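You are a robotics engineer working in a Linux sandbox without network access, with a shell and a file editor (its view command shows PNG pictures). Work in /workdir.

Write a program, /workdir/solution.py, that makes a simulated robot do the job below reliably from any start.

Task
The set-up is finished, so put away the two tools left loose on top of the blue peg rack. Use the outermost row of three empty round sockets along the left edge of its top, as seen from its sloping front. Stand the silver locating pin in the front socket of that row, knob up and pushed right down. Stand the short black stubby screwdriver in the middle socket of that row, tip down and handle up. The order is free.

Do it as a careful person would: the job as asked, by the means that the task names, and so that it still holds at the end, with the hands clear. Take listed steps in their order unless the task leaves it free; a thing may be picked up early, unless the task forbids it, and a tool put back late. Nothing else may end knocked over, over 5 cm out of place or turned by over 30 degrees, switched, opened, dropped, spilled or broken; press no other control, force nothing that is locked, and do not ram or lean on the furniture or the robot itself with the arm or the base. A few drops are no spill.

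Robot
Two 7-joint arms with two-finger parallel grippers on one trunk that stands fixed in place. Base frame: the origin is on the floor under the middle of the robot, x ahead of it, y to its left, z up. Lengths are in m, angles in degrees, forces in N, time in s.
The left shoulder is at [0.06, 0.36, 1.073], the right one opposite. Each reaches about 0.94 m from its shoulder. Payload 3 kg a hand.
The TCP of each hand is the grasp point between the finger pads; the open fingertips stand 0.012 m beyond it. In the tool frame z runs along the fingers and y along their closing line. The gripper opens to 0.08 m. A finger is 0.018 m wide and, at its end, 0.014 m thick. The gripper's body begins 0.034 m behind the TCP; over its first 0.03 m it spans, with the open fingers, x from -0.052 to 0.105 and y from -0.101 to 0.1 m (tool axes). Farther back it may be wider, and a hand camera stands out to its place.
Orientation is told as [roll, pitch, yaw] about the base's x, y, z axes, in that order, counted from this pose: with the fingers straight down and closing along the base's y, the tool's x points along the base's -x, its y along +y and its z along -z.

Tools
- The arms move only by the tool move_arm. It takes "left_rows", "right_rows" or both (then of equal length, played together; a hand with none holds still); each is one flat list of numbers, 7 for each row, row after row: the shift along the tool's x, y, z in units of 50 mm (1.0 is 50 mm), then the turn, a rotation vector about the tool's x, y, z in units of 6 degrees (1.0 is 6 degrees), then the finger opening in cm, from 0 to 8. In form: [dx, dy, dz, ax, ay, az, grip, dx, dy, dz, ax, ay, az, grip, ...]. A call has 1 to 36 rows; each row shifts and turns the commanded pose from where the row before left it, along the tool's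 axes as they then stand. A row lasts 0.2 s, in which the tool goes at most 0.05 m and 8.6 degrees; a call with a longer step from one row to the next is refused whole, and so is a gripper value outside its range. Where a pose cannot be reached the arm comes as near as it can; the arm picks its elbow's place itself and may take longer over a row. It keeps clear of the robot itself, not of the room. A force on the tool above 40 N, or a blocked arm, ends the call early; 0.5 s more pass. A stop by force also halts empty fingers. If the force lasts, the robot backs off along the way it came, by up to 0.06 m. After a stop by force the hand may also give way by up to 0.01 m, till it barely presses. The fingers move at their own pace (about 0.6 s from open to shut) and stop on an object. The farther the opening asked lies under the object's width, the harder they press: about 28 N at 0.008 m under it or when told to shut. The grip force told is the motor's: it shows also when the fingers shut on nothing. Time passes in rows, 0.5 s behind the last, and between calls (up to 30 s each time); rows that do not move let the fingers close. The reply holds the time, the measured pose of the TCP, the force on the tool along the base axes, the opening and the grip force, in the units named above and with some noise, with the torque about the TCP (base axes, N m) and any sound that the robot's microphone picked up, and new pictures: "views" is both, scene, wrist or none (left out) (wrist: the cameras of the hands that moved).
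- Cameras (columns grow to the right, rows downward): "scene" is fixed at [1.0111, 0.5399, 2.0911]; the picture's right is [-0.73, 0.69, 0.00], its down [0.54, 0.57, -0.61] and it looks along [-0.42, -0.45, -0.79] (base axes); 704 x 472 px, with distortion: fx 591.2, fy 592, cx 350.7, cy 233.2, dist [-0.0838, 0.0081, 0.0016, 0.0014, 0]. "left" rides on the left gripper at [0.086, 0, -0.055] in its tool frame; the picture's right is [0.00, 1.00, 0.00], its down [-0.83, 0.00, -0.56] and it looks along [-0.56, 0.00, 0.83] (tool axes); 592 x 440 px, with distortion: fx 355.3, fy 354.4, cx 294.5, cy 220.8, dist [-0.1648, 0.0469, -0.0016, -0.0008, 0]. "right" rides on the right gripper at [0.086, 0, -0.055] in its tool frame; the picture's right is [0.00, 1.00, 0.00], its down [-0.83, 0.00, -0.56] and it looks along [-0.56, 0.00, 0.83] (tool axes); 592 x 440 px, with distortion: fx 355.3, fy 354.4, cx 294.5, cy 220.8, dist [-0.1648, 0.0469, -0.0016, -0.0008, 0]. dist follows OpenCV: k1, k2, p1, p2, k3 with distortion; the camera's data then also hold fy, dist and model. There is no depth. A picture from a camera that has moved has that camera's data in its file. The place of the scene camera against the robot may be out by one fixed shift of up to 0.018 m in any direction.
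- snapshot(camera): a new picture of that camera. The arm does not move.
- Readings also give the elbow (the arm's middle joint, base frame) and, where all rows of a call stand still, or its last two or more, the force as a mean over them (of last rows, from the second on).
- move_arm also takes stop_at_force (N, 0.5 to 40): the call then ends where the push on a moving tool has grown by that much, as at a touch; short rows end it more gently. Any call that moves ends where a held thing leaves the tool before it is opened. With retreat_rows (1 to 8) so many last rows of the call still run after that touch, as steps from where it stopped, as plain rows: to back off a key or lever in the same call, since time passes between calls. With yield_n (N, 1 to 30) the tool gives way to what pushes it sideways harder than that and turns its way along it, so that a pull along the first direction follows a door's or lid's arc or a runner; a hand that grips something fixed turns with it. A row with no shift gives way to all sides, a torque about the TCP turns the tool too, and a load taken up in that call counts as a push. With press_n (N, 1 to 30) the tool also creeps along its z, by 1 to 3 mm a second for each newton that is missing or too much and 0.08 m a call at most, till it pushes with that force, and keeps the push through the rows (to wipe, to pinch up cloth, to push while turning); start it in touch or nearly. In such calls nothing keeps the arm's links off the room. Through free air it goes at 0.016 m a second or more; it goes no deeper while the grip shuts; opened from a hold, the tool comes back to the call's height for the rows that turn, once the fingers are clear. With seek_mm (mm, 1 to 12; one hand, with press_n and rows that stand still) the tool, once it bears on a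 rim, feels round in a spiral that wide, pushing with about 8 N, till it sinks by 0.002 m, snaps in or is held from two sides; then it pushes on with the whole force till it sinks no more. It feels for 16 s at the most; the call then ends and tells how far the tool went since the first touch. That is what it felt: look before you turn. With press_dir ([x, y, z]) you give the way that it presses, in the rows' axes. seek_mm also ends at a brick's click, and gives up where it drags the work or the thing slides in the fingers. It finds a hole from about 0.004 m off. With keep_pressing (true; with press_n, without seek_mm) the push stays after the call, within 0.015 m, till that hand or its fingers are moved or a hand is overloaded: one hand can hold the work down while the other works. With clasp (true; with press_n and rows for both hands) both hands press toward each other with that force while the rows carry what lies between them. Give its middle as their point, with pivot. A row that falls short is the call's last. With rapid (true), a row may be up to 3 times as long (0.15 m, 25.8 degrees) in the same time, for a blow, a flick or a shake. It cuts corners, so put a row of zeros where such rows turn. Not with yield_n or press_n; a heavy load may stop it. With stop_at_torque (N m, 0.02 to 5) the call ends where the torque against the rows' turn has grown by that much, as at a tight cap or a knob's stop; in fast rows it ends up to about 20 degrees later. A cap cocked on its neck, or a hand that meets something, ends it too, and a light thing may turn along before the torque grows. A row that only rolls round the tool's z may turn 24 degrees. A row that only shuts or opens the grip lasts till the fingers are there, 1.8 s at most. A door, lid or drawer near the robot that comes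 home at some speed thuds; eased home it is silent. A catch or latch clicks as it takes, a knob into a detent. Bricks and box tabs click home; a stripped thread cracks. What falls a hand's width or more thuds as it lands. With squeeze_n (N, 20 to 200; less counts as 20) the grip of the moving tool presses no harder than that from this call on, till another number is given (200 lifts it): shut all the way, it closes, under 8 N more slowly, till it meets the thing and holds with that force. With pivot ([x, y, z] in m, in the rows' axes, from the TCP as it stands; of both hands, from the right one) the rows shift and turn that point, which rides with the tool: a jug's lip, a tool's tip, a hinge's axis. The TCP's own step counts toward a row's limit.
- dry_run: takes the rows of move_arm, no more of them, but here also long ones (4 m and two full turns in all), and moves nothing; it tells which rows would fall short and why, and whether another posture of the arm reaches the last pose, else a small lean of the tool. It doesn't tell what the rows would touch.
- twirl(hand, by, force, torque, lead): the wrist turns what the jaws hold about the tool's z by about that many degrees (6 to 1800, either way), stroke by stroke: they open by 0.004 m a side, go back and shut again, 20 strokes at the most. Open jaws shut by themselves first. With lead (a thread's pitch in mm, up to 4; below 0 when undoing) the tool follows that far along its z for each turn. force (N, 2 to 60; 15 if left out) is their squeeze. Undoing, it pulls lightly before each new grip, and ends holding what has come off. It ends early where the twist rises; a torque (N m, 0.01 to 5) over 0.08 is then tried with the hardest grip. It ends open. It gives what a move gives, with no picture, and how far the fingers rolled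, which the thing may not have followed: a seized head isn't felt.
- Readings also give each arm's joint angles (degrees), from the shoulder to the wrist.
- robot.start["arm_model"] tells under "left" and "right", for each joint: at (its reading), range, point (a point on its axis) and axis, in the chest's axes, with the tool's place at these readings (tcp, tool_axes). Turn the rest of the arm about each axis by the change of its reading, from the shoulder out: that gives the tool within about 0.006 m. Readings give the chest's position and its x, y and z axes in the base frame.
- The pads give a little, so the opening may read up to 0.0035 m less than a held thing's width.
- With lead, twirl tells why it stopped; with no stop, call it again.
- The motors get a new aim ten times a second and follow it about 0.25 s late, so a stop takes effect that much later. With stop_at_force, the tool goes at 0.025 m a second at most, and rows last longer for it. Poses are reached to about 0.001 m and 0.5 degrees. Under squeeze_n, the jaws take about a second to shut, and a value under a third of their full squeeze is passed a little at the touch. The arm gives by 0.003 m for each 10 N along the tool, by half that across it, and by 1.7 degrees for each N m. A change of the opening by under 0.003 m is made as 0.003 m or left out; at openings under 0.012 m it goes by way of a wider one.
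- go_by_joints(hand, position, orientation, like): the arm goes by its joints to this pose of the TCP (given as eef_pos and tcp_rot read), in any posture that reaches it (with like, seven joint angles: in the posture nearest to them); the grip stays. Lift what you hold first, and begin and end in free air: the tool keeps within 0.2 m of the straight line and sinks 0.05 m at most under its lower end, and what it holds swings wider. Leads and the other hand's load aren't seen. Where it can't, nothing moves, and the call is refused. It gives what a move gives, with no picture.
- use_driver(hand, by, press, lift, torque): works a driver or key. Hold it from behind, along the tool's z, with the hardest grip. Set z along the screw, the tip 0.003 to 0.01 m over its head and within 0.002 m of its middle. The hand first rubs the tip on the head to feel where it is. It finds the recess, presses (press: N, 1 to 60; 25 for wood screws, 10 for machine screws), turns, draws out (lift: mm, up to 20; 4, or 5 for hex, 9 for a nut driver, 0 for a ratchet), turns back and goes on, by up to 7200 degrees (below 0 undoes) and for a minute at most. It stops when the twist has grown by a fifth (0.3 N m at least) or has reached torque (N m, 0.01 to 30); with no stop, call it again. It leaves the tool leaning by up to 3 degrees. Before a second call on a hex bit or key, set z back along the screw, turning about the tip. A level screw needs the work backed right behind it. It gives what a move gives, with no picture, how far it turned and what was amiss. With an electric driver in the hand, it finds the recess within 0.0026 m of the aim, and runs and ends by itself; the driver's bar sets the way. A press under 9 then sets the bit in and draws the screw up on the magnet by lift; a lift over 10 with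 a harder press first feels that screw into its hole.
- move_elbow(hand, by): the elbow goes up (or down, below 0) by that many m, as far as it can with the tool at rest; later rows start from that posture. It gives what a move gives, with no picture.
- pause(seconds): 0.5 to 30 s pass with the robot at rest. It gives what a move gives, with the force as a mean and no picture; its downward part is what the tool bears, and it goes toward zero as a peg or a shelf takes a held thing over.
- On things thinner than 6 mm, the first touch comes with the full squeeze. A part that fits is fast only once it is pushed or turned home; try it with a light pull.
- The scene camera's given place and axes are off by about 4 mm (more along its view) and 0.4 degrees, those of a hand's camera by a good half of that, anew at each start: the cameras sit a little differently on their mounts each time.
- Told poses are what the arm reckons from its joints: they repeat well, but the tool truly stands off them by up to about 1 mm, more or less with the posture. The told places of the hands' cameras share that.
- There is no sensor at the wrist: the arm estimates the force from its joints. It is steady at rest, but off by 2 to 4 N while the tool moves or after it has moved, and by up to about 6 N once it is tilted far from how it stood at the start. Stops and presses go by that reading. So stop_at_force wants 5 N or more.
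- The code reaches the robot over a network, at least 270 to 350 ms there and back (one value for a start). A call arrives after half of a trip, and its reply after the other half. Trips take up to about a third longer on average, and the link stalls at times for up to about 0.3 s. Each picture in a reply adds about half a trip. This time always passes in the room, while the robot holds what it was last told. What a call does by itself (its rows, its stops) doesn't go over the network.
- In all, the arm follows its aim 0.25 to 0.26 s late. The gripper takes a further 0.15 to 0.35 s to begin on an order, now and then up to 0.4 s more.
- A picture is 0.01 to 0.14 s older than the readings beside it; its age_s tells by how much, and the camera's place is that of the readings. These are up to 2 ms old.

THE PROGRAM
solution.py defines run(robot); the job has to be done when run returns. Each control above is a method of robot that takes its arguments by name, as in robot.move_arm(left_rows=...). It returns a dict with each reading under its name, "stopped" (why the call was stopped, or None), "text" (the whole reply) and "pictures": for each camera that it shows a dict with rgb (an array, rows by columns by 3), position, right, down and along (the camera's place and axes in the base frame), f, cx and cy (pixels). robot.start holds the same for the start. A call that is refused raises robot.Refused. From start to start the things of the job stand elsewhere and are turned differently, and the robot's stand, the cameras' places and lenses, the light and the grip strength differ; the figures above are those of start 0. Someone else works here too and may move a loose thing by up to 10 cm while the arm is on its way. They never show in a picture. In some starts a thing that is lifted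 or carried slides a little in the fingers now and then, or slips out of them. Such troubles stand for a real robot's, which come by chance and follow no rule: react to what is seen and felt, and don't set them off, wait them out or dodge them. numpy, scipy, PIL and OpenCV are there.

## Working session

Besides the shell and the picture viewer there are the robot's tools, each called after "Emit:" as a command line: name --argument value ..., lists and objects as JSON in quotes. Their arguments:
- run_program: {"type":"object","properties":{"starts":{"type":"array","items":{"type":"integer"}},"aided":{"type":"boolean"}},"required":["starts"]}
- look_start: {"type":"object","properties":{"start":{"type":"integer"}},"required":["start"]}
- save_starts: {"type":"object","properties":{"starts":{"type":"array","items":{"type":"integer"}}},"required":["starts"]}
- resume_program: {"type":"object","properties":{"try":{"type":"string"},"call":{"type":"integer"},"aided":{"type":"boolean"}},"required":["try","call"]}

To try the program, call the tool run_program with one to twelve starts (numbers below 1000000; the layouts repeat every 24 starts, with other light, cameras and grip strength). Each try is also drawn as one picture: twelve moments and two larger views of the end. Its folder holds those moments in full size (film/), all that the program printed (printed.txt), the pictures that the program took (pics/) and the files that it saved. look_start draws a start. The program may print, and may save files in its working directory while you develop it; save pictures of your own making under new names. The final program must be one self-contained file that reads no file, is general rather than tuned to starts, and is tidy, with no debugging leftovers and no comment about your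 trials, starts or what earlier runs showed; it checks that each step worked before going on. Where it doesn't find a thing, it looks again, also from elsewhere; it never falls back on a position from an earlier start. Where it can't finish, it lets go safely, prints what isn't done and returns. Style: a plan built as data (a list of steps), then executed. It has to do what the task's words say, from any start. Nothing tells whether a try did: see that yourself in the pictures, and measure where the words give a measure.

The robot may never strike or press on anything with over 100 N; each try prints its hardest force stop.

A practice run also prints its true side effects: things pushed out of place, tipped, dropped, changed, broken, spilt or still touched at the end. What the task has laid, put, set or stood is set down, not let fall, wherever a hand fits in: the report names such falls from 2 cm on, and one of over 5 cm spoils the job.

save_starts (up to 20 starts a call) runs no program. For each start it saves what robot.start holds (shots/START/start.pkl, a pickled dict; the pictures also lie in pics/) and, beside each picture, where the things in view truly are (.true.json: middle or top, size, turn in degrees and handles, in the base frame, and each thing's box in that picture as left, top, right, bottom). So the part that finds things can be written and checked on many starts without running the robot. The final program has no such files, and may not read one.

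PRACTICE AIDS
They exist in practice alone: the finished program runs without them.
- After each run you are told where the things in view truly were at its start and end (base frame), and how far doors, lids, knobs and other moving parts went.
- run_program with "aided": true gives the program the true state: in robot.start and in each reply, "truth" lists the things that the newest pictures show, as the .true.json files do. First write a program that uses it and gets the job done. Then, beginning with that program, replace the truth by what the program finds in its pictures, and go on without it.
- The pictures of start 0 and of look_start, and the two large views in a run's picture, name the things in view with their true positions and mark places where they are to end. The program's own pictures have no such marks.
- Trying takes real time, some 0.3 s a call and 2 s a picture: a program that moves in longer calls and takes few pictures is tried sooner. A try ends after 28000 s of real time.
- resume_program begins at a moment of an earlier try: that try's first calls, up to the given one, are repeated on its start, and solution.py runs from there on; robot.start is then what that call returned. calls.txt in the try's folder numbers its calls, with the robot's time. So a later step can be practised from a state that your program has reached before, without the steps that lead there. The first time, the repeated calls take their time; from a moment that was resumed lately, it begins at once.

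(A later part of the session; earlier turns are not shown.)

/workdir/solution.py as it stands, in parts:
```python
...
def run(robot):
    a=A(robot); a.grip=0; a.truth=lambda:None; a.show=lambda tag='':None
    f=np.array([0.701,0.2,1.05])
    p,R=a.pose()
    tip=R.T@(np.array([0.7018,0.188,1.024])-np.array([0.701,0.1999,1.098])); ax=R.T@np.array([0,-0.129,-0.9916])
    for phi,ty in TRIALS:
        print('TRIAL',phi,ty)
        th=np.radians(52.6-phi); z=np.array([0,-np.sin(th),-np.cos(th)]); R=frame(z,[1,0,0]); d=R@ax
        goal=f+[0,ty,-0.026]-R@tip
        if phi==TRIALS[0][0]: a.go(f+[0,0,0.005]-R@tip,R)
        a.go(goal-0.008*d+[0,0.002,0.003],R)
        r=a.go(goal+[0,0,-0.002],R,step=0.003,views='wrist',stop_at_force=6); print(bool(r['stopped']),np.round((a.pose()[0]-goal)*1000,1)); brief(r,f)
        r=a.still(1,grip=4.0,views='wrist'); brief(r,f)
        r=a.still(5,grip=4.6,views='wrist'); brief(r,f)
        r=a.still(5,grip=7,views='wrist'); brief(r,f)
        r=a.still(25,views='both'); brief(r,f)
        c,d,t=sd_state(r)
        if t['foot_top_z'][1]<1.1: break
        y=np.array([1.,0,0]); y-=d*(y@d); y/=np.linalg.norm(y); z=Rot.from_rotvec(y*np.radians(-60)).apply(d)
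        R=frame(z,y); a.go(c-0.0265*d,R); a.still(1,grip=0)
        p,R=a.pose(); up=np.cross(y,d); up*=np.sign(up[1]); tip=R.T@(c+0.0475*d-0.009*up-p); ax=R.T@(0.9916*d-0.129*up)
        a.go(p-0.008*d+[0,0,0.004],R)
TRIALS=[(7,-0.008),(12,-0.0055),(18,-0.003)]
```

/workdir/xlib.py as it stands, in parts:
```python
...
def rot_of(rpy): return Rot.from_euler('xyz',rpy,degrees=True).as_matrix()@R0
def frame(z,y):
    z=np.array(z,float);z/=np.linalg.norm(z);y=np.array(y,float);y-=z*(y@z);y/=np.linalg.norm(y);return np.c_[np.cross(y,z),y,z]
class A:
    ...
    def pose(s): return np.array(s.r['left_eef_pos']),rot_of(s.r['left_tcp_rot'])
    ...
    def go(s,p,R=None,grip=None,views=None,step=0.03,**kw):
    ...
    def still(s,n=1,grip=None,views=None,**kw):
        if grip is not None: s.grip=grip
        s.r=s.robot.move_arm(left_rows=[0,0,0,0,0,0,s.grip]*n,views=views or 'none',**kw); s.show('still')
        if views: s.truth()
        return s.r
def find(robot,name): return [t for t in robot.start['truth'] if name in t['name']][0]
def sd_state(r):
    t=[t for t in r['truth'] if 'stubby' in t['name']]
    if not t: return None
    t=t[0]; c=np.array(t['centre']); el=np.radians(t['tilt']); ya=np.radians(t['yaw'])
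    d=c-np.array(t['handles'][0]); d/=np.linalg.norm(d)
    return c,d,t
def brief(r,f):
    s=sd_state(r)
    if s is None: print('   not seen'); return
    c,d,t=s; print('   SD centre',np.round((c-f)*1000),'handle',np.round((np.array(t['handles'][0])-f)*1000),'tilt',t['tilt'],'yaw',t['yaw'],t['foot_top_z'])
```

Emit:
resume_program --try "005_start4" --call 15 --aided true

```text
start 4: the program ran to its end; ended at 58 s after 7 calls; force stops 0; side effects: none; picture: runs/008_start4/film.png
truly, at the start (base frame, m): aluminium locating pin middle [0.646, 0.205, 1.084], turned 153.0 degrees; front end socket top [0.601, 0.2, 1.024], turned -90.0 degrees; stubby screwdriver middle [0.744, 0.19, 1.066], turned 38.0 degrees; centre end socket top [0.701, 0.2, 1.024], turned -90.0 degrees; black tube clamp screw middle [0.474, -0.095, 1.334], turned to 0.0 degrees (shut -360.0, open 4860.0); black tube clamp screw middle [0.459, -0.016, 1.33], turned to 0.0 degrees (shut -540.0, open 4680.0); black tube clamp screw middle [0.467, -0.205, 1.331], turned to 0.0 degrees (shut -630.0, open 4590.0); black tube clamp head middle [0.478, -0.098, 1.197], turned to -0.0 degrees (shut -169.0, open 171.0); black tube clamp head middle [0.467, -0.023, 1.194], turned to -0.0 degrees (shut -166.0, open 174.0); black tube clamp screw middle [0.468, -0.291, 1.329], turned to 0.0 degrees (shut -810.0, open 4410.0); black tube clamp head middle [0.472, -0.204, 1.196], turned to 0.0 degrees (shut -170.0, open 170.0); black tube clamp pad middle [0.48, -0.099, 1.158], slid to 0.0 (shut -0.005, open 0.054); black tube clamp pad middle [0.47, -0.025, 1.154], slid to 0.0 (shut -0.007, open 0.053); black tube clamp pad middle [0.474, -0.204, 1.155], slid to 0.0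 (shut -0.008, open 0.052); black tube clamp arm middle [0.607, -0.1, 1.201], slid to 0.0 (shut -0.073, open 0.097); black tube clamp arm middle [0.594, -0.001, 1.201], slid to 0.0 (shut -0.083, open 0.087)
truly, at the end (base frame, m): aluminium locating pin middle [0.601, 0.2, 1.077], turned 153.0 degrees; front end socket top [0.601, 0.2, 1.024], turned -90.0 degrees; stubby screwdriver middle [0.707, 0.164, 1.066], turned 100.0 degrees; centre end socket top [0.701, 0.2, 1.024], turned -90.0 degrees; locking bolt head middle [0.701, 0.1, 1.097], turned to -0.0 degrees (shut 0.0, open 360.0); black tube clamp screw middle [0.474, -0.095, 1.334], turned to 0.0 degrees (shut -360.0, open 4860.0); locking bolt middle [0.701, 0.1, 1.051], turned -60.0 degrees; black tube clamp screw middle [0.459, -0.016, 1.33], turned to 0.0 degrees (shut -540.0, open 4680.0); locking bolt head middle [0.601, 0.1, 1.097], turned to -0.0 degrees (shut 0.0, open 360.0); locking bolt middle [0.601, 0.1, 1.051], turned -60.0 degrees; black tube clamp screw middle [0.467, -0.205, 1.331], turned to 0.0 degrees (shut -630.0, open 4590.0); locking bolt head middle [0.701, 0.0, 1.097], turned to -0.0 degrees (shut 0.0, open 360.0); locking bolt middle [0.701, 0.0, 1.051], turned -60.0 degrees; black tube clamp pad middle [0.73, -0.011, 1.154], slid to 0.0 (shut -0.012, open 0.046); black tube clamp middle [0.801, 0.0, 1.123], turned -83.0 degrees; black tube clamp head middle [0.478, -0.098, 1.197], turned to -0.0 degrees (shut -169.0, open 171.0)
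truly, parts that move: black tube clamp screw turns from -360 (shut) to 4860 (open) degrees: 0 at the start, 0 to 0 on the way, 0 at the end; black tube clamp screw turns from -540 (shut) to 4680 (open) degrees: 0 at the start, 0 to 0 on the way, 0 at the end; black tube clamp screw turns from -630 (shut) to 4590 (open) degrees: 0 at the start, 0 to 0 on the way, 0 at the end; black tube clamp head turns from -169 (shut) to 171 (open) degrees: -0 at the start, -0 to -0 on the way, -0 at the end; black tube clamp head turns from -166 (shut) to 174 (open) degrees: -0 at the start, -0 to -0 on the way, -0 at the end; black tube clamp screw turns from -810 (shut) to 4410 (open) degrees: 0 at the start, 0 to 0 on the way, 0 at the end; black tube clamp head turns from -170 (shut) to 170 (open) degrees: 0 at the start, 0 to 0 on the way, 0 at the end; black tube clamp pad slides from -5 (shut) to 54 (open) mm: 0 at the start, 0 to 0 on the way, 0 at the end
TRIAL 7 -0.008
True [-0.  -0.  -0.1]
   SD centre [  0. -11.  22.] handle [ -1. -18.  47.] tilt 76 yaw 88.0 [1.022, 1.123]
   SD centre [  6. -36.  17.] handle [ 11. -62.  16.] tilt 23 yaw 100.0 [1.044, 1.089]
   SD centre [  6. -36.  16.] handle [ 11. -62.  16.] tilt 22 yaw 100.0 [1.044, 1.089]
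   SD centre [  6. -36.  16.] handle [ 11. -62.  16.] tilt 22 yaw 100.0 [1.044, 1.089]
   SD centre [  6. -36.  16.] handle [ 11. -62.  16.] tilt 22 yaw 100.0 [1.044, 1.089]
```

```bash
cd /workdir; (cat xlib.py exp.py; echo "TRIALS=[(0,0.0),(1.5,-0.0),(-1.5,0.0),(3,0.0)]") > solution.py
```

```text
(no output)
```

Emit:
resume_program --try "005_start4" --call 15 --aided true

```text
start 4: the program ran to its end; ended at 58 s after 7 calls; force stops 0; side effects: none; picture: runs/009_start4/film.png
truly, at the start (base frame, m): aluminium locating pin middle [0.646, 0.205, 1.084], turned 153.0 degrees; front end socket top [0.601, 0.2, 1.024], turned -90.0 degrees; stubby screwdriver middle [0.744, 0.19, 1.066], turned 38.0 degrees; centre end socket top [0.701, 0.2, 1.024], turned -90.0 degrees; black tube clamp screw middle [0.474, -0.095, 1.334], turned to 0.0 degrees (shut -360.0, open 4860.0); black tube clamp screw middle [0.459, -0.016, 1.33], turned to 0.0 degrees (shut -540.0, open 4680.0); black tube clamp screw middle [0.467, -0.205, 1.331], turned to 0.0 degrees (shut -630.0, open 4590.0); black tube clamp head middle [0.478, -0.098, 1.197], turned to -0.0 degrees (shut -169.0, open 171.0); black tube clamp head middle [0.467, -0.023, 1.194], turned to -0.0 degrees (shut -166.0, open 174.0); black tube clamp screw middle [0.468, -0.291, 1.329], turned to 0.0 degrees (shut -810.0, open 4410.0); black tube clamp head middle [0.472, -0.204, 1.196], turned to 0.0 degrees (shut -170.0, open 170.0); black tube clamp pad middle [0.48, -0.099, 1.158], slid to 0.0 (shut -0.005, open 0.054); black tube clamp pad middle [0.47, -0.025, 1.154], slid to 0.0 (shut -0.007, open 0.053); black tube clamp pad middle [0.474, -0.204, 1.155], slid to 0.0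 (shut -0.008, open 0.052); black tube clamp arm middle [0.607, -0.1, 1.201], slid to 0.0 (shut -0.073, open 0.097); black tube clamp arm middle [0.594, -0.001, 1.201], slid to 0.0 (shut -0.083, open 0.087)
truly, at the end (base frame, m): aluminium locating pin middle [0.601, 0.2, 1.077], turned 153.0 degrees; front end socket top [0.601, 0.2, 1.024], turned -90.0 degrees; stubby screwdriver middle [0.703, 0.164, 1.066], turned 91.0 degrees; centre end socket top [0.701, 0.2, 1.024], turned -90.0 degrees; black tube clamp screw middle [0.474, -0.095, 1.334], turned to 0.0 degrees (shut -360.0, open 4860.0); locking bolt head middle [0.701, 0.1, 1.097], turned to -0.0 degrees (shut 0.0, open 360.0); locking bolt middle [0.701, 0.1, 1.051], turned -60.0 degrees; black tube clamp screw middle [0.459, -0.016, 1.33], turned to 0.0 degrees (shut -540.0, open 4680.0); locking bolt head middle [0.601, 0.1, 1.097], turned to -0.0 degrees (shut 0.0, open 360.0); black tube clamp screw middle [0.467, -0.205, 1.331], turned to 0.0 degrees (shut -630.0, open 4590.0); locking bolt middle [0.601, 0.1, 1.051], turned -60.0 degrees; locking bolt head middle [0.701, 0.0, 1.097], turned to -0.0 degrees (shut 0.0, open 360.0); locking bolt middle [0.701, 0.0, 1.051], turned -60.0 degrees; black tube clamp head middle [0.478, -0.098, 1.197], turned to -0.0 degrees (shut -169.0, open 171.0); black tube clamp pad middle [0.73, -0.011, 1.154], slid to 0.0 (shut -0.012, open 0.046); black tube clamp head middle [0.467, -0.023, 1.194], turned to -0.0 degrees (shut -166.0, open 174.0)
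truly, parts that move: black tube clamp screw turns from -360 (shut) to 4860 (open) degrees: 0 at the start, 0 to 0 on the way, 0 at the end; black tube clamp screw turns from -540 (shut) to 4680 (open) degrees: 0 at the start, 0 to 0 on the way, 0 at the end; black tube clamp screw turns from -630 (shut) to 4590 (open) degrees: 0 at the start, 0 to 0 on the way, 0 at the end; black tube clamp head turns from -169 (shut) to 171 (open) degrees: -0 at the start, -0 to -0 on the way, -0 at the end; black tube clamp head turns from -166 (shut) to 174 (open) degrees: -0 at the start, -0 to -0 on the way, -0 at the end; black tube clamp screw turns from -810 (shut) to 4410 (open) degrees: 0 at the start, 0 to 0 on the way, 0 at the end; black tube clamp head turns from -170 (shut) to 170 (open) degrees: 0 at the start, 0 to 0 on the way, 0 at the end; black tube clamp pad slides from -5 (shut) to 54 (open) mm: 0 at the start, 0 to 0 on the way, 0 at the end
TRIAL 0 0.0
False [ 0.2  0.1 -0.4]
   SD centre [ 0.  0. 22.] handle [-1. -6. 48.] tilt 79 yaw 86.0 [1.022, 1.123]
   SD centre [  1. -37.  18.] handle [  2. -63.  16.] tilt 21 yaw 91.0 [1.043, 1.092]
   SD centre [  2. -36.  16.] handle [  2. -62.  16.] tilt 22 yaw 91.0 [1.044, 1.089]
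   SD centre [  2. -36.  16.] handle [  2. -62.  16.] tilt 22 yaw 91.0 [1.044, 1.089]
   SD centre [  2. -36.  16.] handle [  2. -62.  16.] tilt 22 yaw 91.0 [1.044, 1.089]
```

```bash
cd /workdir; cat runs/009_start4/calls.txt | tail -8; python3 -c "
from PIL import Image
import glob
fs=sorted(glob.glob('runs/009_start4/pics/*left.png'))[:2]+sorted(glob.glob('runs/008_start4/pics/*left.png'))[1:2]
M=Image.new('RGB',(1776,440))
for i,f in enumerate(fs): M.paste(Image.open(f).point(lambda v:255*(v/255)**0.6),(592*i,0))
M.save('m.png')"
```

```text
15 39.5 s move_arm
16 41.4 s move_arm
17 42.8 s move_arm
18 45.0 s move_arm
19 46.6 s move_arm
20 49.0 s move_arm
21 51.5 s move_arm
22 57.5 s move_arm
```

View /workdir/m.png

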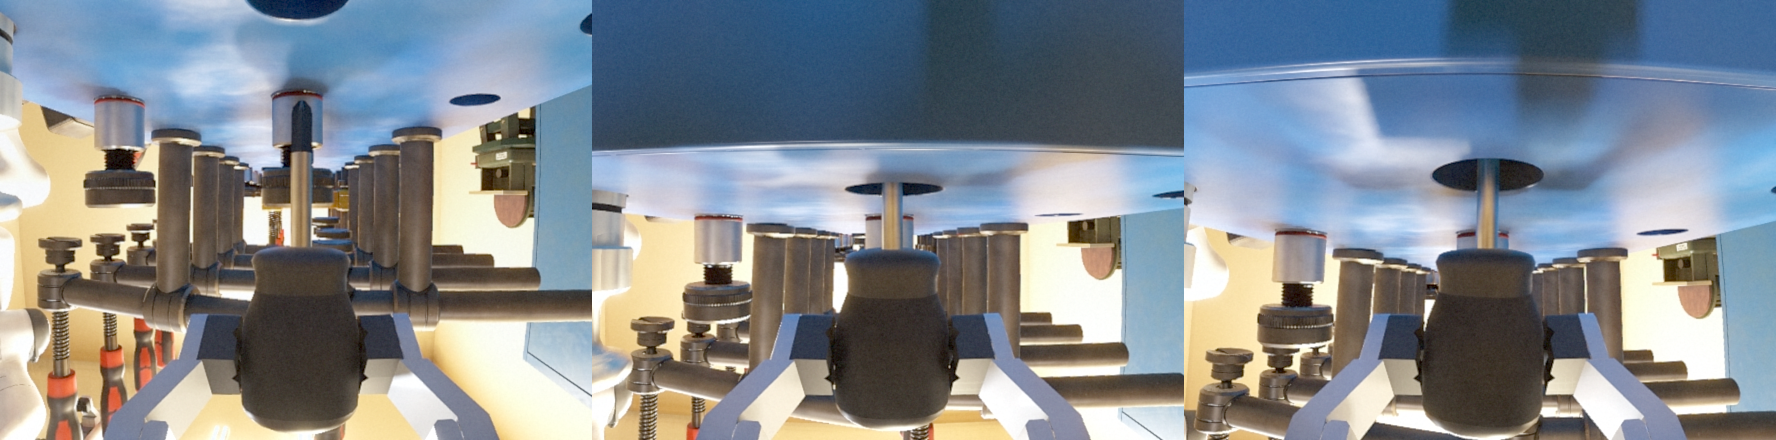

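```bash
cd /workdir; python3 -c "import mujoco" 2>&1 | tail -1; cat >> xlib.py <<'E'
def sd_axis(r):
    c,d,t=sd_state(r); ya=np.radians(t['yaw']); el=np.radians(t['tilt'] if t['tilt']<=90 else 180-t['tilt'])
    h=np.array([np.cos(ya),np.sin(ya),0]); d=np.cos(el)*h+[0,0,-np.sin(el)]
    return c,d,t
E
cat > exp.py <<'E'
def run(robot):
    a=A(robot); a.grip=0; a.truth=lambda:None; a.show=lambda tag='':None
    f=np.array([0.701,0.2,1.05]); brief(a.r,f)
    def inhand():
        r=a.still(1,views='wrist'); brief(r,f); c,d,t=sd_axis(r); p,R=a.pose()
        up=np.cross(R[:,1],d); up*=np.sign(up[1]); up/=np.linalg.norm(up)
        return R.T@(c+0.0475*d-0.009*up-p),R.T@(0.9916*d-0.129*up)
    def aim(ax,phi,lat=0):
        want=np.array([np.sin(np.radians(lat)),np.sin(np.radians(phi)),-np.cos(np.radians(phi))]); _,R=a.pose()
        return Rot.align_vectors([want],[R@ax])[0].as_matrix()@R
    p,R=a.pose(); a.go(p,frame([0,-np.sin(.9),-np.cos(.9)],[1,0,0]))
    for phi,ty in TRIALS:
        print('TRIAL',phi,ty)
        tip,ax=inhand(); R=aim(ax,phi); goal=f+[0,ty,-0.026]-R@tip; d=R@ax
        if phi==TRIALS[0][0]: a.go(f+[0,0,0.005]-R@tip,R)
        a.go(goal-0.006*d+[0,0,0.001],R)
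        tip,ax=inhand(); R=aim(ax,phi); goal=f+[0,ty,-0.026]-R@tip
        r=a.go(goal+[0,0,-0.001],R,step=0.002,views='wrist',stop_at_force=6); print(bool(r['stopped']),np.round((a.pose()[0]-goal)*1000,1)); brief(r,f)
        r=a.still(1,grip=3.9,views='wrist'); brief(r,f)
        r=a.still(5,grip=7,views='wrist'); brief(r,f)
        r=a.still(25,views='both'); brief(r,f)
        c,d,t=sd_axis(r)
        if t['foot_top_z'][1]<1.1: break
        a.still(1,grip=0); p,R=a.pose(); a.go(p-0.006*d+[0,0,0.002],R)
E
(cat xlib.py exp.py; echo "TRIALS=[(0,0.0),(1.5,-0.0),(-1.5,0.0),(3,0.0)]") > solution.py
```

```text
(no output)
```

Emit:
resume_program --try "005_start4" --call 15 --aided true

```text
start 4: the program ran to its end; ended at 79 s after 18 calls; force stops 0; side effects: none; picture: runs/010_start4/film.png
truly, at the start (base frame, m): aluminium locating pin middle [0.646, 0.205, 1.084], turned 153.0 degrees; front end socket top [0.601, 0.2, 1.024], turned -90.0 degrees; stubby screwdriver middle [0.744, 0.19, 1.066], turned 38.0 degrees; centre end socket top [0.701, 0.2, 1.024], turned -90.0 degrees; black tube clamp screw middle [0.474, -0.095, 1.334], turned to 0.0 degrees (shut -360.0, open 4860.0); black tube clamp screw middle [0.459, -0.016, 1.33], turned to 0.0 degrees (shut -540.0, open 4680.0); black tube clamp screw middle [0.467, -0.205, 1.331], turned to 0.0 degrees (shut -630.0, open 4590.0); black tube clamp head middle [0.478, -0.098, 1.197], turned to -0.0 degrees (shut -169.0, open 171.0); black tube clamp head middle [0.467, -0.023, 1.194], turned to -0.0 degrees (shut -166.0, open 174.0); black tube clamp screw middle [0.468, -0.291, 1.329], turned to 0.0 degrees (shut -810.0, open 4410.0); black tube clamp head middle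 [0.472, -0.204, 1.196], turned to 0.0 degrees (shut -170.0, open 170.0); black tube clamp pad middle [0.48, -0.099, 1.158], slid to 0.0 (shut -0.005, open 0.054); black tube clamp pad middle [0.47, -0.025, 1.154], slid to 0.0 (shut -0.007, open 0.053); black tube clamp pad middle [0.474, -0.204, 1.155], slid to 0.0 (shut -0.008, open 0.052); black tube clamp arm middle [0.607, -0.1, 1.201], slid to 0.0 (shut -0.073, open 0.097); black tube clamp arm middle [0.594, -0.001, 1.201], slid to 0.0 (shut -0.083, open 0.087)
truly, at the end (base frame, m): aluminium locating pin middle [0.601, 0.2, 1.077], turned 153.0 degrees; front end socket top [0.601, 0.2, 1.024], turned -90.0 degrees; stubby screwdriver middle [0.703, 0.164, 1.066], turned 89.0 degrees; centre end socket top [0.701, 0.2, 1.024], turned -90.0 degrees; black tube clamp screw middle [0.474, -0.095, 1.334], turned to 0.0 degrees (shut -360.0, open 4860.0); locking bolt head middle [0.701, 0.1, 1.097], turned to -0.0 degrees (shut 0.0, open 360.0); black tube clamp screw middle [0.459, -0.016, 1.33], turned to 0.0 degrees (shut -540.0, open 4680.0); locking bolt middle [0.701, 0.1, 1.051], turned -60.0 degrees; locking bolt head middle [0.601, 0.1, 1.097], turned to -0.0 degrees (shut 0.0, open 360.0); black tube clamp screw middle [0.467, -0.205, 1.331], turned to 0.0 degrees (shut -630.0, open 4590.0); locking bolt middle [0.601, 0.1, 1.051], turned -60.0 degrees; locking bolt head middle [0.701, 0.0, 1.097], turned to -0.0 degrees (shut 0.0, open 360.0); locking bolt middle [0.701, 0.0, 1.051], turned -60.0 degrees; black tube clamp head middle [0.478, -0.098, 1.197], turned to -0.0 degrees (shut -169.0, open 171.0); black tube clamp head middle [0.467, -0.023, 1.194], turned to -0.0 degrees (shut -166.0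, open 174.0); black tube clamp screw middle [0.468, -0.291, 1.329], turned to 0.0 degrees (shut -810.0, open 4410.0)
truly, parts that move: black tube clamp screw turns from -360 (shut) to 4860 (open) degrees: 0 at the start, 0 to 0 on the way, 0 at the end; black tube clamp screw turns from -540 (shut) to 4680 (open) degrees: 0 at the start, 0 to 0 on the way, 0 at the end; black tube clamp screw turns from -630 (shut) to 4590 (open) degrees: 0 at the start, 0 to 0 on the way, 0 at the end; black tube clamp head turns from -169 (shut) to 171 (open) degrees: -0 at the start, -0 to -0 on the way, -0 at the end; black tube clamp head turns from -166 (shut) to 174 (open) degrees: -0 at the start, -0 to -0 on the way, -0 at the end; black tube clamp screw turns from -810 (shut) to 4410 (open) degrees: 0 at the start, 0 to 0 on the way, 0 at the end; black tube clamp head turns from -170 (shut) to 170 (open) degrees: 0 at the start, 0 to 0 on the way, 0 at the end; black tube clamp pad slides from -5 (shut) to 54 (open) mm: 0 at the start, 0 to 0 on the way, 0 at the end
   SD centre [ 1. -3. 73.] handle [ 0. -4. 99.] tilt 90 yaw -4.0 [1.075, 1.171]
TRIAL 0 0.0
   SD centre [ 0.  1. 74.] handle [ 0. -3. 99.] tilt 81 yaw 86.0 [1.074, 1.173]
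   SD centre [ 1.  2. 29.] handle [ 1. -1. 55.] tilt 83 yaw 91.0 [1.03, 1.128]
False [ 0.4  1.1 -0.4]
   SD centre [ 0.  4. 22.] handle [ 0.  0. 48.] tilt 83 yaw 87.0 [1.023, 1.121]
   SD centre [-1.  4. 22.] handle [-2.  0. 48.] tilt 83 yaw 80.0 [1.023, 1.122]
   SD centre [-10.   2.  21.] handle [-15.  -2.  46.] tilt 81 yaw 38.0 [1.019, 1.123]
   SD centre [-10.   2.  21.] handle [-15.  -2.  46.] tilt 81 yaw 38.0 [1.019, 1.123]
TRIAL 1.5 -0.0
   SD centre [-1. -1. 30.] handle [-1. -8. 56.] tilt 77 yaw 88.0 [1.03, 1.131]
   SD centre [ 0.  1. 30.] handle [ 0. -4. 56.] tilt 81 yaw 91.0 [1.03, 1.13]
False [-0.6 -0.1 -0.4]
   SD centre [ 0.  1. 22.] handle [ 0. -4. 48.] tilt 81 yaw 88.0 [1.023, 1.122]
   SD centre [  2. -37.  18.] handle [  1. -63.  16.] tilt 22 yaw 89.0 [1.043, 1.094]
   SD centre [  2. -36.  16.] handle [  1. -62.  16.] tilt 22 yaw 89.0 [1.044, 1.089]
   SD centre [  2. -36.  16.] handle [  1. -62.  16.] tilt 22 yaw 89.0 [1.044, 1.089]
```

```bash
cd /workdir; python3 - <<'E'
s=open('exp.py').read()
s=s.replace("if phi==TRIALS[0][0]: a.go(f+[0,0,0.005]-R@tip,R)","if phi==TRIALS[0][0]: a.go(f+[0,-0.003,0.005]-R@tip,R)")
s=s.replace("a.go(goal-0.006*d+[0,0,0.001],R)","a.go(goal-0.004*d+[0,0,0.002],R)")
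s=s.replace("r=a.go(goal+[0,0,-0.001]","r=a.go(goal+[0,0.001,-0.002]")
s=s.replace("        r=a.still(5,grip=7","        r=a.still(5,grip=4.6,views='wrist'); brief(r,f)\n        r=a.still(5,grip=7")
open('exp.py','w').write(s)
E
(cat xlib.py exp.py; echo "TRIALS=[(36,0.0115),(33,0.0115),(30,0.0115),(33,0.009),(25,0.0115),(30,0.007)]") > solution.py
```

```text
(no output)
```

Emit:
resume_program --try "005_start4" --call 15 --aided true

```text
start 4: the program crashed; ended at 93 s after 25 calls; force stops 0; side effects: none; picture: runs/011_start4/film.png
truly, at the start (base frame, m): aluminium locating pin middle [0.646, 0.205, 1.084], turned 153.0 degrees; front end socket top [0.601, 0.2, 1.024], turned -90.0 degrees; stubby screwdriver middle [0.744, 0.19, 1.066], turned 38.0 degrees; centre end socket top [0.701, 0.2, 1.024], turned -90.0 degrees; black tube clamp screw middle [0.474, -0.095, 1.334], turned to 0.0 degrees (shut -360.0, open 4860.0); black tube clamp screw middle [0.459, -0.016, 1.33], turned to 0.0 degrees (shut -540.0, open 4680.0); black tube clamp screw middle [0.467, -0.205, 1.331], turned to 0.0 degrees (shut -630.0, open 4590.0); black tube clamp head middle [0.478, -0.098, 1.197], turned to -0.0 degrees (shut -169.0, open 171.0); black tube clamp head middle [0.467, -0.023, 1.194], turned to -0.0 degrees (shut -166.0, open 174.0); black tube clamp screw middle [0.468, -0.291, 1.329], turned to 0.0 degrees (shut -810.0, open 4410.0); black tube clamp head middle [0.472, -0.204, 1.196], turned to 0.0 degrees (shut -170.0, open 170.0); black tube clamp pad middle [0.48, -0.099, 1.158], slid to 0.0 (shut -0.005, open 0.054); black tube clamp pad middle [0.47, -0.025, 1.154], slid to 0.0 (shut -0.007, open 0.053); black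 tube clamp pad middle [0.474, -0.204, 1.155], slid to 0.0 (shut -0.008, open 0.052); black tube clamp arm middle [0.607, -0.1, 1.201], slid to 0.0 (shut -0.073, open 0.097); black tube clamp arm middle [0.594, -0.001, 1.201], slid to 0.0 (shut -0.083, open 0.087)
truly, at the end (base frame, m): aluminium locating pin middle [0.6, 0.205, 1.074], turned 154.0 degrees; front end socket top [0.601, 0.2, 1.024], turned -90.0 degrees; stubby screwdriver middle [0.699, 0.168, 1.066], turned 88.0 degrees; centre end socket top [0.701, 0.2, 1.024], turned -90.0 degrees; black tube clamp screw middle [0.474, -0.095, 1.334], turned to 0.0 degrees (shut -360.0, open 4860.0); black tube clamp screw middle [0.459, -0.016, 1.33], turned to 0.0 degrees (shut -540.0, open 4680.0); locking bolt head middle [0.701, 0.1, 1.097], turned to -0.0 degrees (shut 0.0, open 360.0); locking bolt middle [0.701, 0.1, 1.051], turned -60.0 degrees; black tube clamp screw middle [0.467, -0.205, 1.331], turned to 0.0 degrees (shut -630.0, open 4590.0); locking bolt head middle [0.601, 0.1, 1.097], turned to -0.0 degrees (shut 0.0, open 360.0); locking bolt middle [0.601, 0.1, 1.051], turned -60.0 degrees; locking bolt head middle [0.701, 0.0, 1.097], turned to -0.0 degrees (shut 0.0, open 360.0); locking bolt middle [0.701, 0.0, 1.051], turned -60.0 degrees; black tube clamp head middle [0.478, -0.098, 1.197], turned to -0.0 degrees (shut -169.0, open 171.0); black tube clamp head middle [0.467, -0.023, 1.194], turned to -0.0 degrees (shut -166.0, open 174.0); black tube clamp screw middle [0.468, -0.291, 1.329], turned to 0.0 degrees (shut -810.0, open 4410.0)
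truly, parts that move: black tube clamp screw turns from -360 (shut) to 4860 (open) degrees: 0 at the start, 0 to 0 on the way, 0 at the end; black tube clamp screw turns from -540 (shut) to 4680 (open) degrees: 0 at the start, 0 to 0 on the way, 0 at the end; black tube clamp screw turns from -630 (shut) to 4590 (open) degrees: 0 at the start, 0 to 0 on the way, 0 at the end; black tube clamp head turns from -169 (shut) to 171 (open) degrees: -0 at the start, -0 to -0 on the way, -0 at the end; black tube clamp head turns from -166 (shut) to 174 (open) degrees: -0 at the start, -0 to -0 on the way, -0 at the end; black tube clamp screw turns from -810 (shut) to 4410 (open) degrees: 0 at the start, 0 to 0 on the way, 0 at the end; black tube clamp head turns from -170 (shut) to 170 (open) degrees: 0 at the start, 0 to 0 on the way, 0 at the end; black tube clamp pad slides from -5 (shut) to 54 (open) mm: 0 at the start, 0 to 0 on the way, 0 at the end
   SD centre [ 1. -3. 73.] handle [ 0. -4. 99.] tilt 90 yaw -4.0 [1.075, 1.171]
TRIAL 36 0.0115
   SD centre [ 0.  1. 74.] handle [ 0. -3. 99.] tilt 81 yaw 86.0 [1.074, 1.173]
   SD centre [  0. -17.  19.] handle [  0. -36.  38.] tilt 47 yaw 90.0 [1.023, 1.115]
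False [0.2 1.  0.2]
   SD centre [  0. -14.  15.] handle [  0. -33.  34.] tilt 47 yaw 90.0 [1.019, 1.111]
   SD centre [  0. -18.  14.] handle [  1. -39.  28.] tilt 36 yaw 92.0 [1.023, 1.105]
   SD centre [  0. -18.  14.] handle [  1. -39.  28.] tilt 36 yaw 92.0 [1.023, 1.105]
   SD centre [  0. -18.  14.] handle [  1. -39.  28.] tilt 36 yaw 92.0 [1.023, 1.105]
   SD centre [  0. -18.  14.] handle [  1. -39.  28.] tilt 36 yaw 92.0 [1.023, 1.105]
TRIAL 33 0.0115
   SD centre [  0. -23.  19.] handle [  0. -44.  34.] tilt 36 yaw 91.0 [1.028, 1.11]
   SD centre [  0. -14.  22.] handle [  0. -31.  41.] tilt 49 yaw 90.0 [1.025, 1.118]
True [-0.5  0.8 -1. ]
   SD centre [  0. -11.  16.] handle [  0. -29.  34.] tilt 47 yaw 90.0 [1.019, 1.112]
   SD centre [  4. -20.  14.] handle [  5. -42.  28.] tilt 37 yaw 93.0 [1.021, 1.108]
   SD centre [  4. -20.  14.] handle [  5. -42.  28.] tilt 37 yaw 93.0 [1.021, 1.108]
   SD centre [  4. -20.  14.] handle [  5. -42.  28.] tilt 37 yaw 93.0 [1.021, 1.108]
   SD centre [  4. -20.  14.] handle [  5. -42.  28.] tilt 37 yaw 93.0 [1.021, 1.108]
TRIAL 30 0.0115
   SD centre [ -2. -32.  16.] handle [ -3. -58.  16.] tilt 0 yaw 88.0 [1.05, 1.083]
   not seen
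Traceback (most recent call last):
  File "solution.py", line 67, in run
    tip,ax=inhand(); R=aim(ax,phi); goal=f+[0,ty,-0.026]-R@tip
           ~~~~~~^^
  File "solution.py", line 55, in inhand
    r=a.still(1,views='wrist'); brief(r,f); c,d,t=sd_axis(r); p,R=a.pose()
                                                  ~~~~~~~^^^
  File "solution.py", line 48, in sd_axis
    c,d,t=sd_state(r); ya=np.radians(t['yaw']); el=np.radians(t['tilt'] if t['tilt']<=90 else 180-t['tilt'])
    ^^^^^
TypeError: cannot unpack non-iterable NoneType object
```

```bash
cd /workdir
cat > exp.py <<'E'
def run(robot):
    a=A(robot); a.truth=lambda:None; show=a.show; a.show=lambda tag='':None
    f=np.array(find(robot,'front end')['top']); f[2]=1.05
    def pin_(): 
        t=[t for t in a.r['truth'] if 'pin' in t['name']][0]; print('  PIN',np.round((np.array(t['centre'])-f)*1000),t['tilt'],'tcp',np.round((a.pose()[0]-f)*1000,1),a.r['left_ft_force'],(a.r['stopped'] or '')[:70])
    pin=np.array(find(robot,'pin')['centre']); pin[2]=1.05
    R=rot_of([0,0,-90])
    a.go(pin+[0,0,0.12],R,grip=6)
    a.go(pin+[0,0,0.038],R,step=0.015); a.go(pin+[0,0,0.038],R)
    a.still(1,grip=0)
    a.go(pin+[0,0,0.046],R,step=0.015)
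    a.go(f+[0,0,0.046],R,step=0.015);a.go(f+[0,0,0.042],R,views='wrist'); pin_()
    for F in (6,12,20,30):
        a.go(f+[0.0,0,0.008],R,step=0.002,views='wrist',stop_at_force=F); pin_()
        if a.pose()[0][2]<1.05+0.017: break
    a.still(1,grip=6,views='wrist'); pin_()
    a.go(f+[0,0.003,0.12],R,views='wrist'); pin_()
    sd=find(robot,'stubby'); d=np.array([np.cos(np.radians(sd['yaw'])),np.sin(np.radians(sd['yaw'])),0]); h=np.array(sd['handles'][0])
    th=np.radians(30); z=np.sin(th)*d+[0,0,-np.cos(th)]; y=np.array([d[1],-d[0],0]); R=frame(z,y)
    a.go(h-0.08*z+[0,0,0.02],R)
    a.go(h-0.05*z,R)
    a.go(h+[0,0,0.001],R,step=0.01,stop_at_force=10)
    a.still(1,grip=0)
    a.go(h+[0,0,0.08],R)
    f=f+[0.1,0,0]
    a.go(f+[0,0,0.10],frame([0,-np.sin(.9),-np.cos(.9)],[1,0,0]))
    def inhand():
        r=a.still(1,views='wrist'); brief(r,f); c,d,t=sd_axis(r); p,R=a.pose()
        up=np.cross(R[:,1],d); up*=np.sign(up[1]); up/=np.linalg.norm(up)
        return R.T@(c+0.0475*d-0.009*up-p),R.T@(0.9916*d-0.129*up)
    def aim(ax,phi,lat=0):
        want=np.array([np.sin(np.radians(lat)),np.sin(np.radians(phi)),-np.cos(np.radians(phi))]); _,R=a.pose()
        return Rot.align_vectors([want],[R@ax])[0].as_matrix()@R
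    first=True
    for phi,dx,over in TRIALS:
        print('TRIAL',phi,dx,over,a.r['left_gripper_width'])
        tip,ax=inhand(); R=aim(ax,phi)
        if first: a.go(f+[0,0,0.005]-R@tip,R); first=False
        a.go(f+[dx,0.005,-0.02]-R@tip,R)
        tip,ax=inhand(); R=aim(ax,phi)
        goal=f+[dx,0.012-0.026*np.tan(np.radians(-phi))+over,-0.026]-R@tip
        a.go(goal+[0,0,0.002],R,step=0.002)
        r=a.go(goal+[0,0,-0.0005],R,step=0.002,views='wrist'); print(np.round((a.pose()[0]-goal)*1000,1),r['left_ft_force']); brief(r,f)
        r=a.still(1,grip=3.9,views='wrist'); brief(r,f)
        r=a.still(10,grip=7,views='wrist'); brief(r,f)
        if sd_state(r) is None: break
        c,d,t=sd_axis(r)
        if t['foot_top_z'][1]<1.1: break
        a.go(np.array(t['handles'][0]),R)
        a.still(1,grip=0); p,R=a.pose(); a.go(p-0.004*d+[0,0,0.002],R)
E
(cat xlib.py exp.py; echo "TRIALS=[(-3,0,0.001),(-2,0,0.001),(-4,0,0.001),(-3,0.002,0.001),(-3,-0.002,0.001),(-6,0,0.001)]") > solution.py
```

```text
(no output)
```

Emit:
run_program --starts '[4]' --aided true

```text
start 4: the program crashed; ended at 44 s after 20 calls; force stops 0; side effects: none; picture: runs/012_start4/film.png
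truly, at the start (base frame, m): aluminium locating pin middle [0.646, 0.205, 1.084], turned 153.0 degrees; front end socket top [0.601, 0.2, 1.024], turned -90.0 degrees; stubby screwdriver middle [0.744, 0.19, 1.066], turned 38.0 degrees; centre end socket top [0.701, 0.2, 1.024], turned -90.0 degrees; black tube clamp screw middle [0.474, -0.095, 1.334], turned to 0.0 degrees (shut -360.0, open 4860.0); black tube clamp screw middle [0.459, -0.016, 1.33], turned to 0.0 degrees (shut -540.0, open 4680.0); black tube clamp screw middle [0.467, -0.205, 1.331], turned to 0.0 degrees (shut -630.0, open 4590.0); black tube clamp head middle [0.478, -0.098, 1.197], turned to -0.0 degrees (shut -169.0, open 171.0); black tube clamp head middle [0.467, -0.023, 1.194], turned to -0.0 degrees (shut -166.0, open 174.0); black tube clamp screw middle [0.468, -0.291, 1.329], turned to 0.0 degrees (shut -810.0, open 4410.0); black tube clamp head middle [0.472, -0.204, 1.196], turned to 0.0 degrees (shut -170.0, open 170.0); black tube clamp pad middle [0.48, -0.099, 1.158], slid to 0.0 (shut -0.005, open 0.054); black tube clamp pad middle [0.47, -0.025, 1.154], slid to 0.0 (shut -0.007, open 0.053); black tube clamp pad middle [0.474, -0.204, 1.155], slid to 0.0 (shut -0.008, open 0.052); black tube clamp arm middle [0.607, -0.1, 1.201], slid to 0.0 (shut -0.073, open 0.097); black tube clamp arm middle [0.594, -0.001, 1.201], slid to 0.0 (shut -0.083, open 0.087)
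truly, at the end (base frame, m): aluminium locating pin middle [0.615, 0.202, 1.066], turned -107.0 degrees; front end socket top [0.601, 0.2, 1.024], turned -90.0 degrees; stubby screwdriver middle [0.669, 0.163, 1.066], turned 18.0 degrees; black tube clamp screw middle [0.474, -0.095, 1.334], turned to 0.0 degrees (shut -360.0, open 4860.0); locking bolt head middle [0.701, 0.1, 1.097], turned to -0.0 degrees (shut 0.0, open 360.0); black tube clamp screw middle [0.459, -0.016, 1.33], turned to 0.0 degrees (shut -540.0, open 4680.0); locking bolt middle [0.701, 0.1, 1.051], turned -60.0 degrees; black tube clamp screw middle [0.467, -0.205, 1.331], turned to 0.0 degrees (shut -630.0, open 4590.0); locking bolt head middle [0.601, 0.1, 1.097], turned to -0.0 degrees (shut 0.0, open 360.0); locking bolt middle [0.601, 0.1, 1.051], turned -60.0 degrees; locking bolt head middle [0.701, 0.0, 1.097], turned to -0.0 degrees (shut 0.0, open 360.0); black tube clamp pad middle [0.73, -0.011, 1.154], slid to 0.0 (shut -0.012, open 0.046); black tube clamp head middle [0.478, -0.098, 1.197], turned to -0.0 degrees (shut -169.0, open 171.0); black tube clamp head middle [0.73, -0.009, 1.2], turned to -0.0 degrees (shut -168.0, open 172.0); black tube clamp head middle [0.467, -0.023, 1.194], turned to -0.0 degrees (shut -166.0, open 174.0); locking bolt middle [0.701, 0.0, 1.051], turned -60.0 degrees
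truly, parts that move: black tube clamp screw turns from -360 (shut) to 4860 (open) degrees: 0 at the start, 0 to 0 on the way, 0 at the end; black tube clamp screw turns from -540 (shut) to 4680 (open) degrees: 0 at the start, 0 to 0 on the way, 0 at the end; black tube clamp screw turns from -630 (shut) to 4590 (open) degrees: 0 at the start, 0 to 0 on the way, 0 at the end; black tube clamp head turns from -169 (shut) to 171 (open) degrees: -0 at the start, -0 to -0 on the way, -0 at the end; black tube clamp head turns from -166 (shut) to 174 (open) degrees: -0 at the start, -0 to -0 on the way, -0 at the end; black tube clamp screw turns from -810 (shut) to 4410 (open) degrees: 0 at the start, 0 to 0 on the way, 0 at the end; black tube clamp head turns from -170 (shut) to 170 (open) degrees: 0 at the start, 0 to 0 on the way, 0 at the end; black tube clamp pad slides from -5 (shut) to 54 (open) mm: 0 at the start, 0 to 0 on the way, 0 at the end
  PIN [ 0.  0. 34.] 7 tcp [ 0.2  0.8 44.6] [1.7, -0.3, 6.6] 
  PIN [ 1. -1. 34.] 5 tcp [ 0.6 -0.1 44. ] [2.2, -0.7, 0.1] stopped in row 4 (left hand): the force on the tool changed by as much
  PIN [ 0.  0. 34.] 4 tcp [ 0.5  0.3 43.9] [1.8, -1.4, 1.4] stopped in row 5 (left hand): the force on the tool changed by as much
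  PIN [ 0.  0. 34.] 4 tcp [ 0.5  0.3 43.8] [1.3, -1.1, 0.0] stopped in row 7 (left hand): the force on the tool changed by as much
  PIN [ 1.  0. 34.] 4 tcp [ 0.8  0.1 43.8] [0.9, 0.3, 1.0] stopped in row 9 (left hand): the force on the tool changed by as much
  PIN [-11.   5.  30.] 22 tcp [ 0.  -0.7 42.4] [1.9, 0.2, -0.5] 
  PIN [15.  1. 16.] 87 tcp [  0.8   3.7 121. ] [0.8, -0.5, -0.9] 
TRIAL -3 0 0.001 0.0
   SD centre [-32. -37.  16.] handle [-57. -45.  16.] tilt 0 yaw 18.0 [1.05, 1.083]
solution.py:79: RuntimeWarning: invalid value encountered in divide
  up=np.cross(R[:,1],d); up*=np.sign(up[1]); up/=np.linalg.norm(up)
Traceback (most recent call last):
  File "solution.py", line 87, in run
    tip,ax=inhand(); R=aim(ax,phi)
                       ~~~^^^^^^^^
  File "solution.py", line 83, in aim
    return Rot.align_vectors([want],[R@ax])[0].as_matrix()@R
           ~~~~~~~~~~~~~~~~~^^^^^^^^^^^^^^^
  File "scipy/spatial/transform/_rotation.pyx", line 3592, in scipy.spatial.transform._rotation.Rotation.align_vectors
  File "scipy/spatial/transform/_rotation.pyx", line 2692, in scipy.spatial.transform._rotation.Rotation.__mul__
  File "scipy/spatial/transform/_rotation.pyx", line 870, in scipy.spatial.transform._rotation.Rotation.__init__
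ValueError: Found zero norm quaternions in `quat`.
```

```bash
cd /workdir; python3 - <<'E'
s=open('exp.py').read()
i=s.index("    f=np.array(find(robot,'front end')"); j=s.index("    a.go(f+[0,0,0.10],frame")
s=s[:i]+"    a.grip=0; f=np.array([0.701,0.2,1.05])\n"+s[j:]
open('exp.py','w').write(s)
E
(cat xlib.py exp.py; echo "TRIALS=[(-3,0,0.001),(-2,0,0.001),(-4,0,0.001),(-3,0.002,0.001),(-3,-0.002,0.001),(-6,0,0.001)]") > solution.py
```

```text
(no output)
```

Emit:
resume_program --try "005_start4" --call 15 --aided true

```text
start 4: the program ran to its end; ended at 56 s after 9 calls; force stops 0; side effects: stubby screwdriver on the floor; stubby screwdriver was dropped, not set down; picture: runs/013_start4/film.png
truly, at the start (base frame, m): aluminium locating pin middle [0.646, 0.205, 1.084], turned 153.0 degrees; front end socket top [0.601, 0.2, 1.024], turned -90.0 degrees; stubby screwdriver middle [0.744, 0.19, 1.066], turned 38.0 degrees; centre end socket top [0.701, 0.2, 1.024], turned -90.0 degrees; black tube clamp screw middle [0.474, -0.095, 1.334], turned to 0.0 degrees (shut -360.0, open 4860.0); black tube clamp screw middle [0.459, -0.016, 1.33], turned to 0.0 degrees (shut -540.0, open 4680.0); black tube clamp screw middle [0.467, -0.205, 1.331], turned to 0.0 degrees (shut -630.0, open 4590.0); black tube clamp head middle [0.478, -0.098, 1.197], turned to -0.0 degrees (shut -169.0, open 171.0); black tube clamp head middle [0.467, -0.023, 1.194], turned to -0.0 degrees (shut -166.0, open 174.0); black tube clamp screw middle [0.468, -0.291, 1.329], turned to 0.0 degrees (shut -810.0, open 4410.0); black tube clamp head middle [0.472, -0.204, 1.196], turned to 0.0 degrees (shut -170.0, open 170.0); black tube clamp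 pad middle [0.48, -0.099, 1.158], slid to 0.0 (shut -0.005, open 0.054); black tube clamp pad middle [0.47, -0.025, 1.154], slid to 0.0 (shut -0.007, open 0.053); black tube clamp pad middle [0.474, -0.204, 1.155], slid to 0.0 (shut -0.008, open 0.052); black tube clamp arm middle [0.607, -0.1, 1.201], slid to 0.0 (shut -0.073, open 0.097); black tube clamp arm middle [0.594, -0.001, 1.201], slid to 0.0 (shut -0.083, open 0.087)
truly, at the end (base frame, m): aluminium locating pin middle [0.601, 0.2, 1.077], turned 153.0 degrees; front end socket top [0.601, 0.2, 1.024], turned -90.0 degrees; centre end socket top [0.701, 0.2, 1.024], turned -90.0 degrees; black tube clamp screw middle [0.474, -0.095, 1.334], turned to 0.0 degrees (shut -360.0, open 4860.0); black tube clamp screw middle [0.459, -0.016, 1.33], turned to 0.0 degrees (shut -540.0, open 4680.0); locking bolt head middle [0.701, 0.1, 1.097], turned to -0.0 degrees (shut 0.0, open 360.0); locking bolt middle [0.701, 0.1, 1.051], turned -60.0 degrees; black tube clamp screw middle [0.467, -0.205, 1.331], turned to 0.0 degrees (shut -630.0, open 4590.0); locking bolt head middle [0.601, 0.1, 1.097], turned to -0.0 degrees (shut 0.0, open 360.0); locking bolt middle [0.601, 0.1, 1.051], turned -60.0 degrees; black tube clamp head middle [0.478, -0.098, 1.197], turned to -0.0 degrees (shut -169.0, open 171.0); locking bolt head middle [0.701, 0.0, 1.097], turned to -0.0 degrees (shut 0.0, open 360.0); black tube clamp head middle [0.467, -0.023, 1.194], turned to -0.0 degrees (shut -166.0, open 174.0); locking bolt middle [0.701, 0.0, 1.051], turned -60.0 degrees; black tube clamp screw middle [0.468, -0.291, 1.329], turned to 0.0 degrees (shut -810.0, open 4410.0); black tube clamp pad middle [0.73, -0.011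, 1.154], slid to 0.0 (shut -0.012, open 0.046)
truly, parts that move: black tube clamp screw turns from -360 (shut) to 4860 (open) degrees: 0 at the start, 0 to 0 on the way, 0 at the end; black tube clamp screw turns from -540 (shut) to 4680 (open) degrees: 0 at the start, 0 to 0 on the way, 0 at the end; black tube clamp screw turns from -630 (shut) to 4590 (open) degrees: 0 at the start, 0 to 0 on the way, 0 at the end; black tube clamp head turns from -169 (shut) to 171 (open) degrees: -0 at the start, -0 to -0 on the way, -0 at the end; black tube clamp head turns from -166 (shut) to 174 (open) degrees: -0 at the start, -0 to -0 on the way, -0 at the end; black tube clamp screw turns from -810 (shut) to 4410 (open) degrees: 0 at the start, 0 to 0 on the way, 0 at the end; black tube clamp head turns from -170 (shut) to 170 (open) degrees: 0 at the start, 0 to 0 on the way, 0 at the end; black tube clamp pad slides from -5 (shut) to 54 (open) mm: 0 at the start, 0 to 0 on the way, 0 at the end
TRIAL -3 0 0.001 0.0353
   SD centre [ 0.  1. 74.] handle [  0.  -3. 100.] tilt 82 yaw 87.0 [1.075, 1.174]
   SD centre [ 0. 10. 29.] handle [ 0.  7. 55.] tilt 85 yaw 93.0 [1.03, 1.128]
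[ 0.5 -0.5  0.3] [-1.9, -5.0, -0.1]
   SD centre [ 1. 17. 22.] handle [ 1. 14. 48.] tilt 86 yaw 87.0 [1.023, 1.121]
   SD centre [-1. 18. 22.] handle [-2. 16. 48.] tilt 87 yaw 63.0 [1.023, 1.121]
   SD centre [   97.    55. -1036.] handle [   75.    68. -1033.] tilt 78 yaw -34.0 [-0.012, 0.041]
```

```bash
cd /workdir
cat xlib.py - > solution.py <<'E'
def run(robot):
    a=A(robot); a.truth=lambda:None; a.show=lambda tag='':None
    a.grip=0; f=np.array([0.701,0.2,1.05])
    a.go(f+[0,0,0.10],frame([0,-np.sin(.9),-np.cos(.9)],[1,0,0]))
    r=a.still(1,views='wrist'); brief(r,f); c,d,t=sd_axis(r); p,R0_=a.pose()
    up=np.cross(R0_[:,1],d); up*=np.sign(up[1]); up/=np.linalg.norm(up)
    tip=R0_.T@(c+0.0475*d-0.009*up-p)
    a.go(f+[0,0,0.005]-R0_@tip,R0_)
    for yaw in [0,7.5,15,22.5,30,37.5,45,-11,-22.5]:
        R=Rot.from_euler('z',-yaw,degrees=True).as_matrix()@R0_; g=f+[0,0,-0.02]-R@tip; out=[]
        a.go(g,R)
        for s in (1,-1):
            a.go(g+s*0.009*R[:,1],R)
            r=a.go(g+s*0.022*R[:,1],R,step=0.001,stop_at_force=6)
            out.append((np.round((a.pose()[0]-g)@R[:,1]*1000,1),np.round((a.pose()[0]-g)@np.cross(R[:,1],[0,0,1])*1000,1),np.round(np.array(r['left_ft_force'])@R[:,1],1)))
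        print(yaw,[tuple(map(float,o)) for o in out],round(out[0][0]-out[1][0],1),r['left_gripper_width'])
        a.go(g,R)
    r=a.still(1,views='wrist'); brief(r,f)
E
```

```text
(no output)
```

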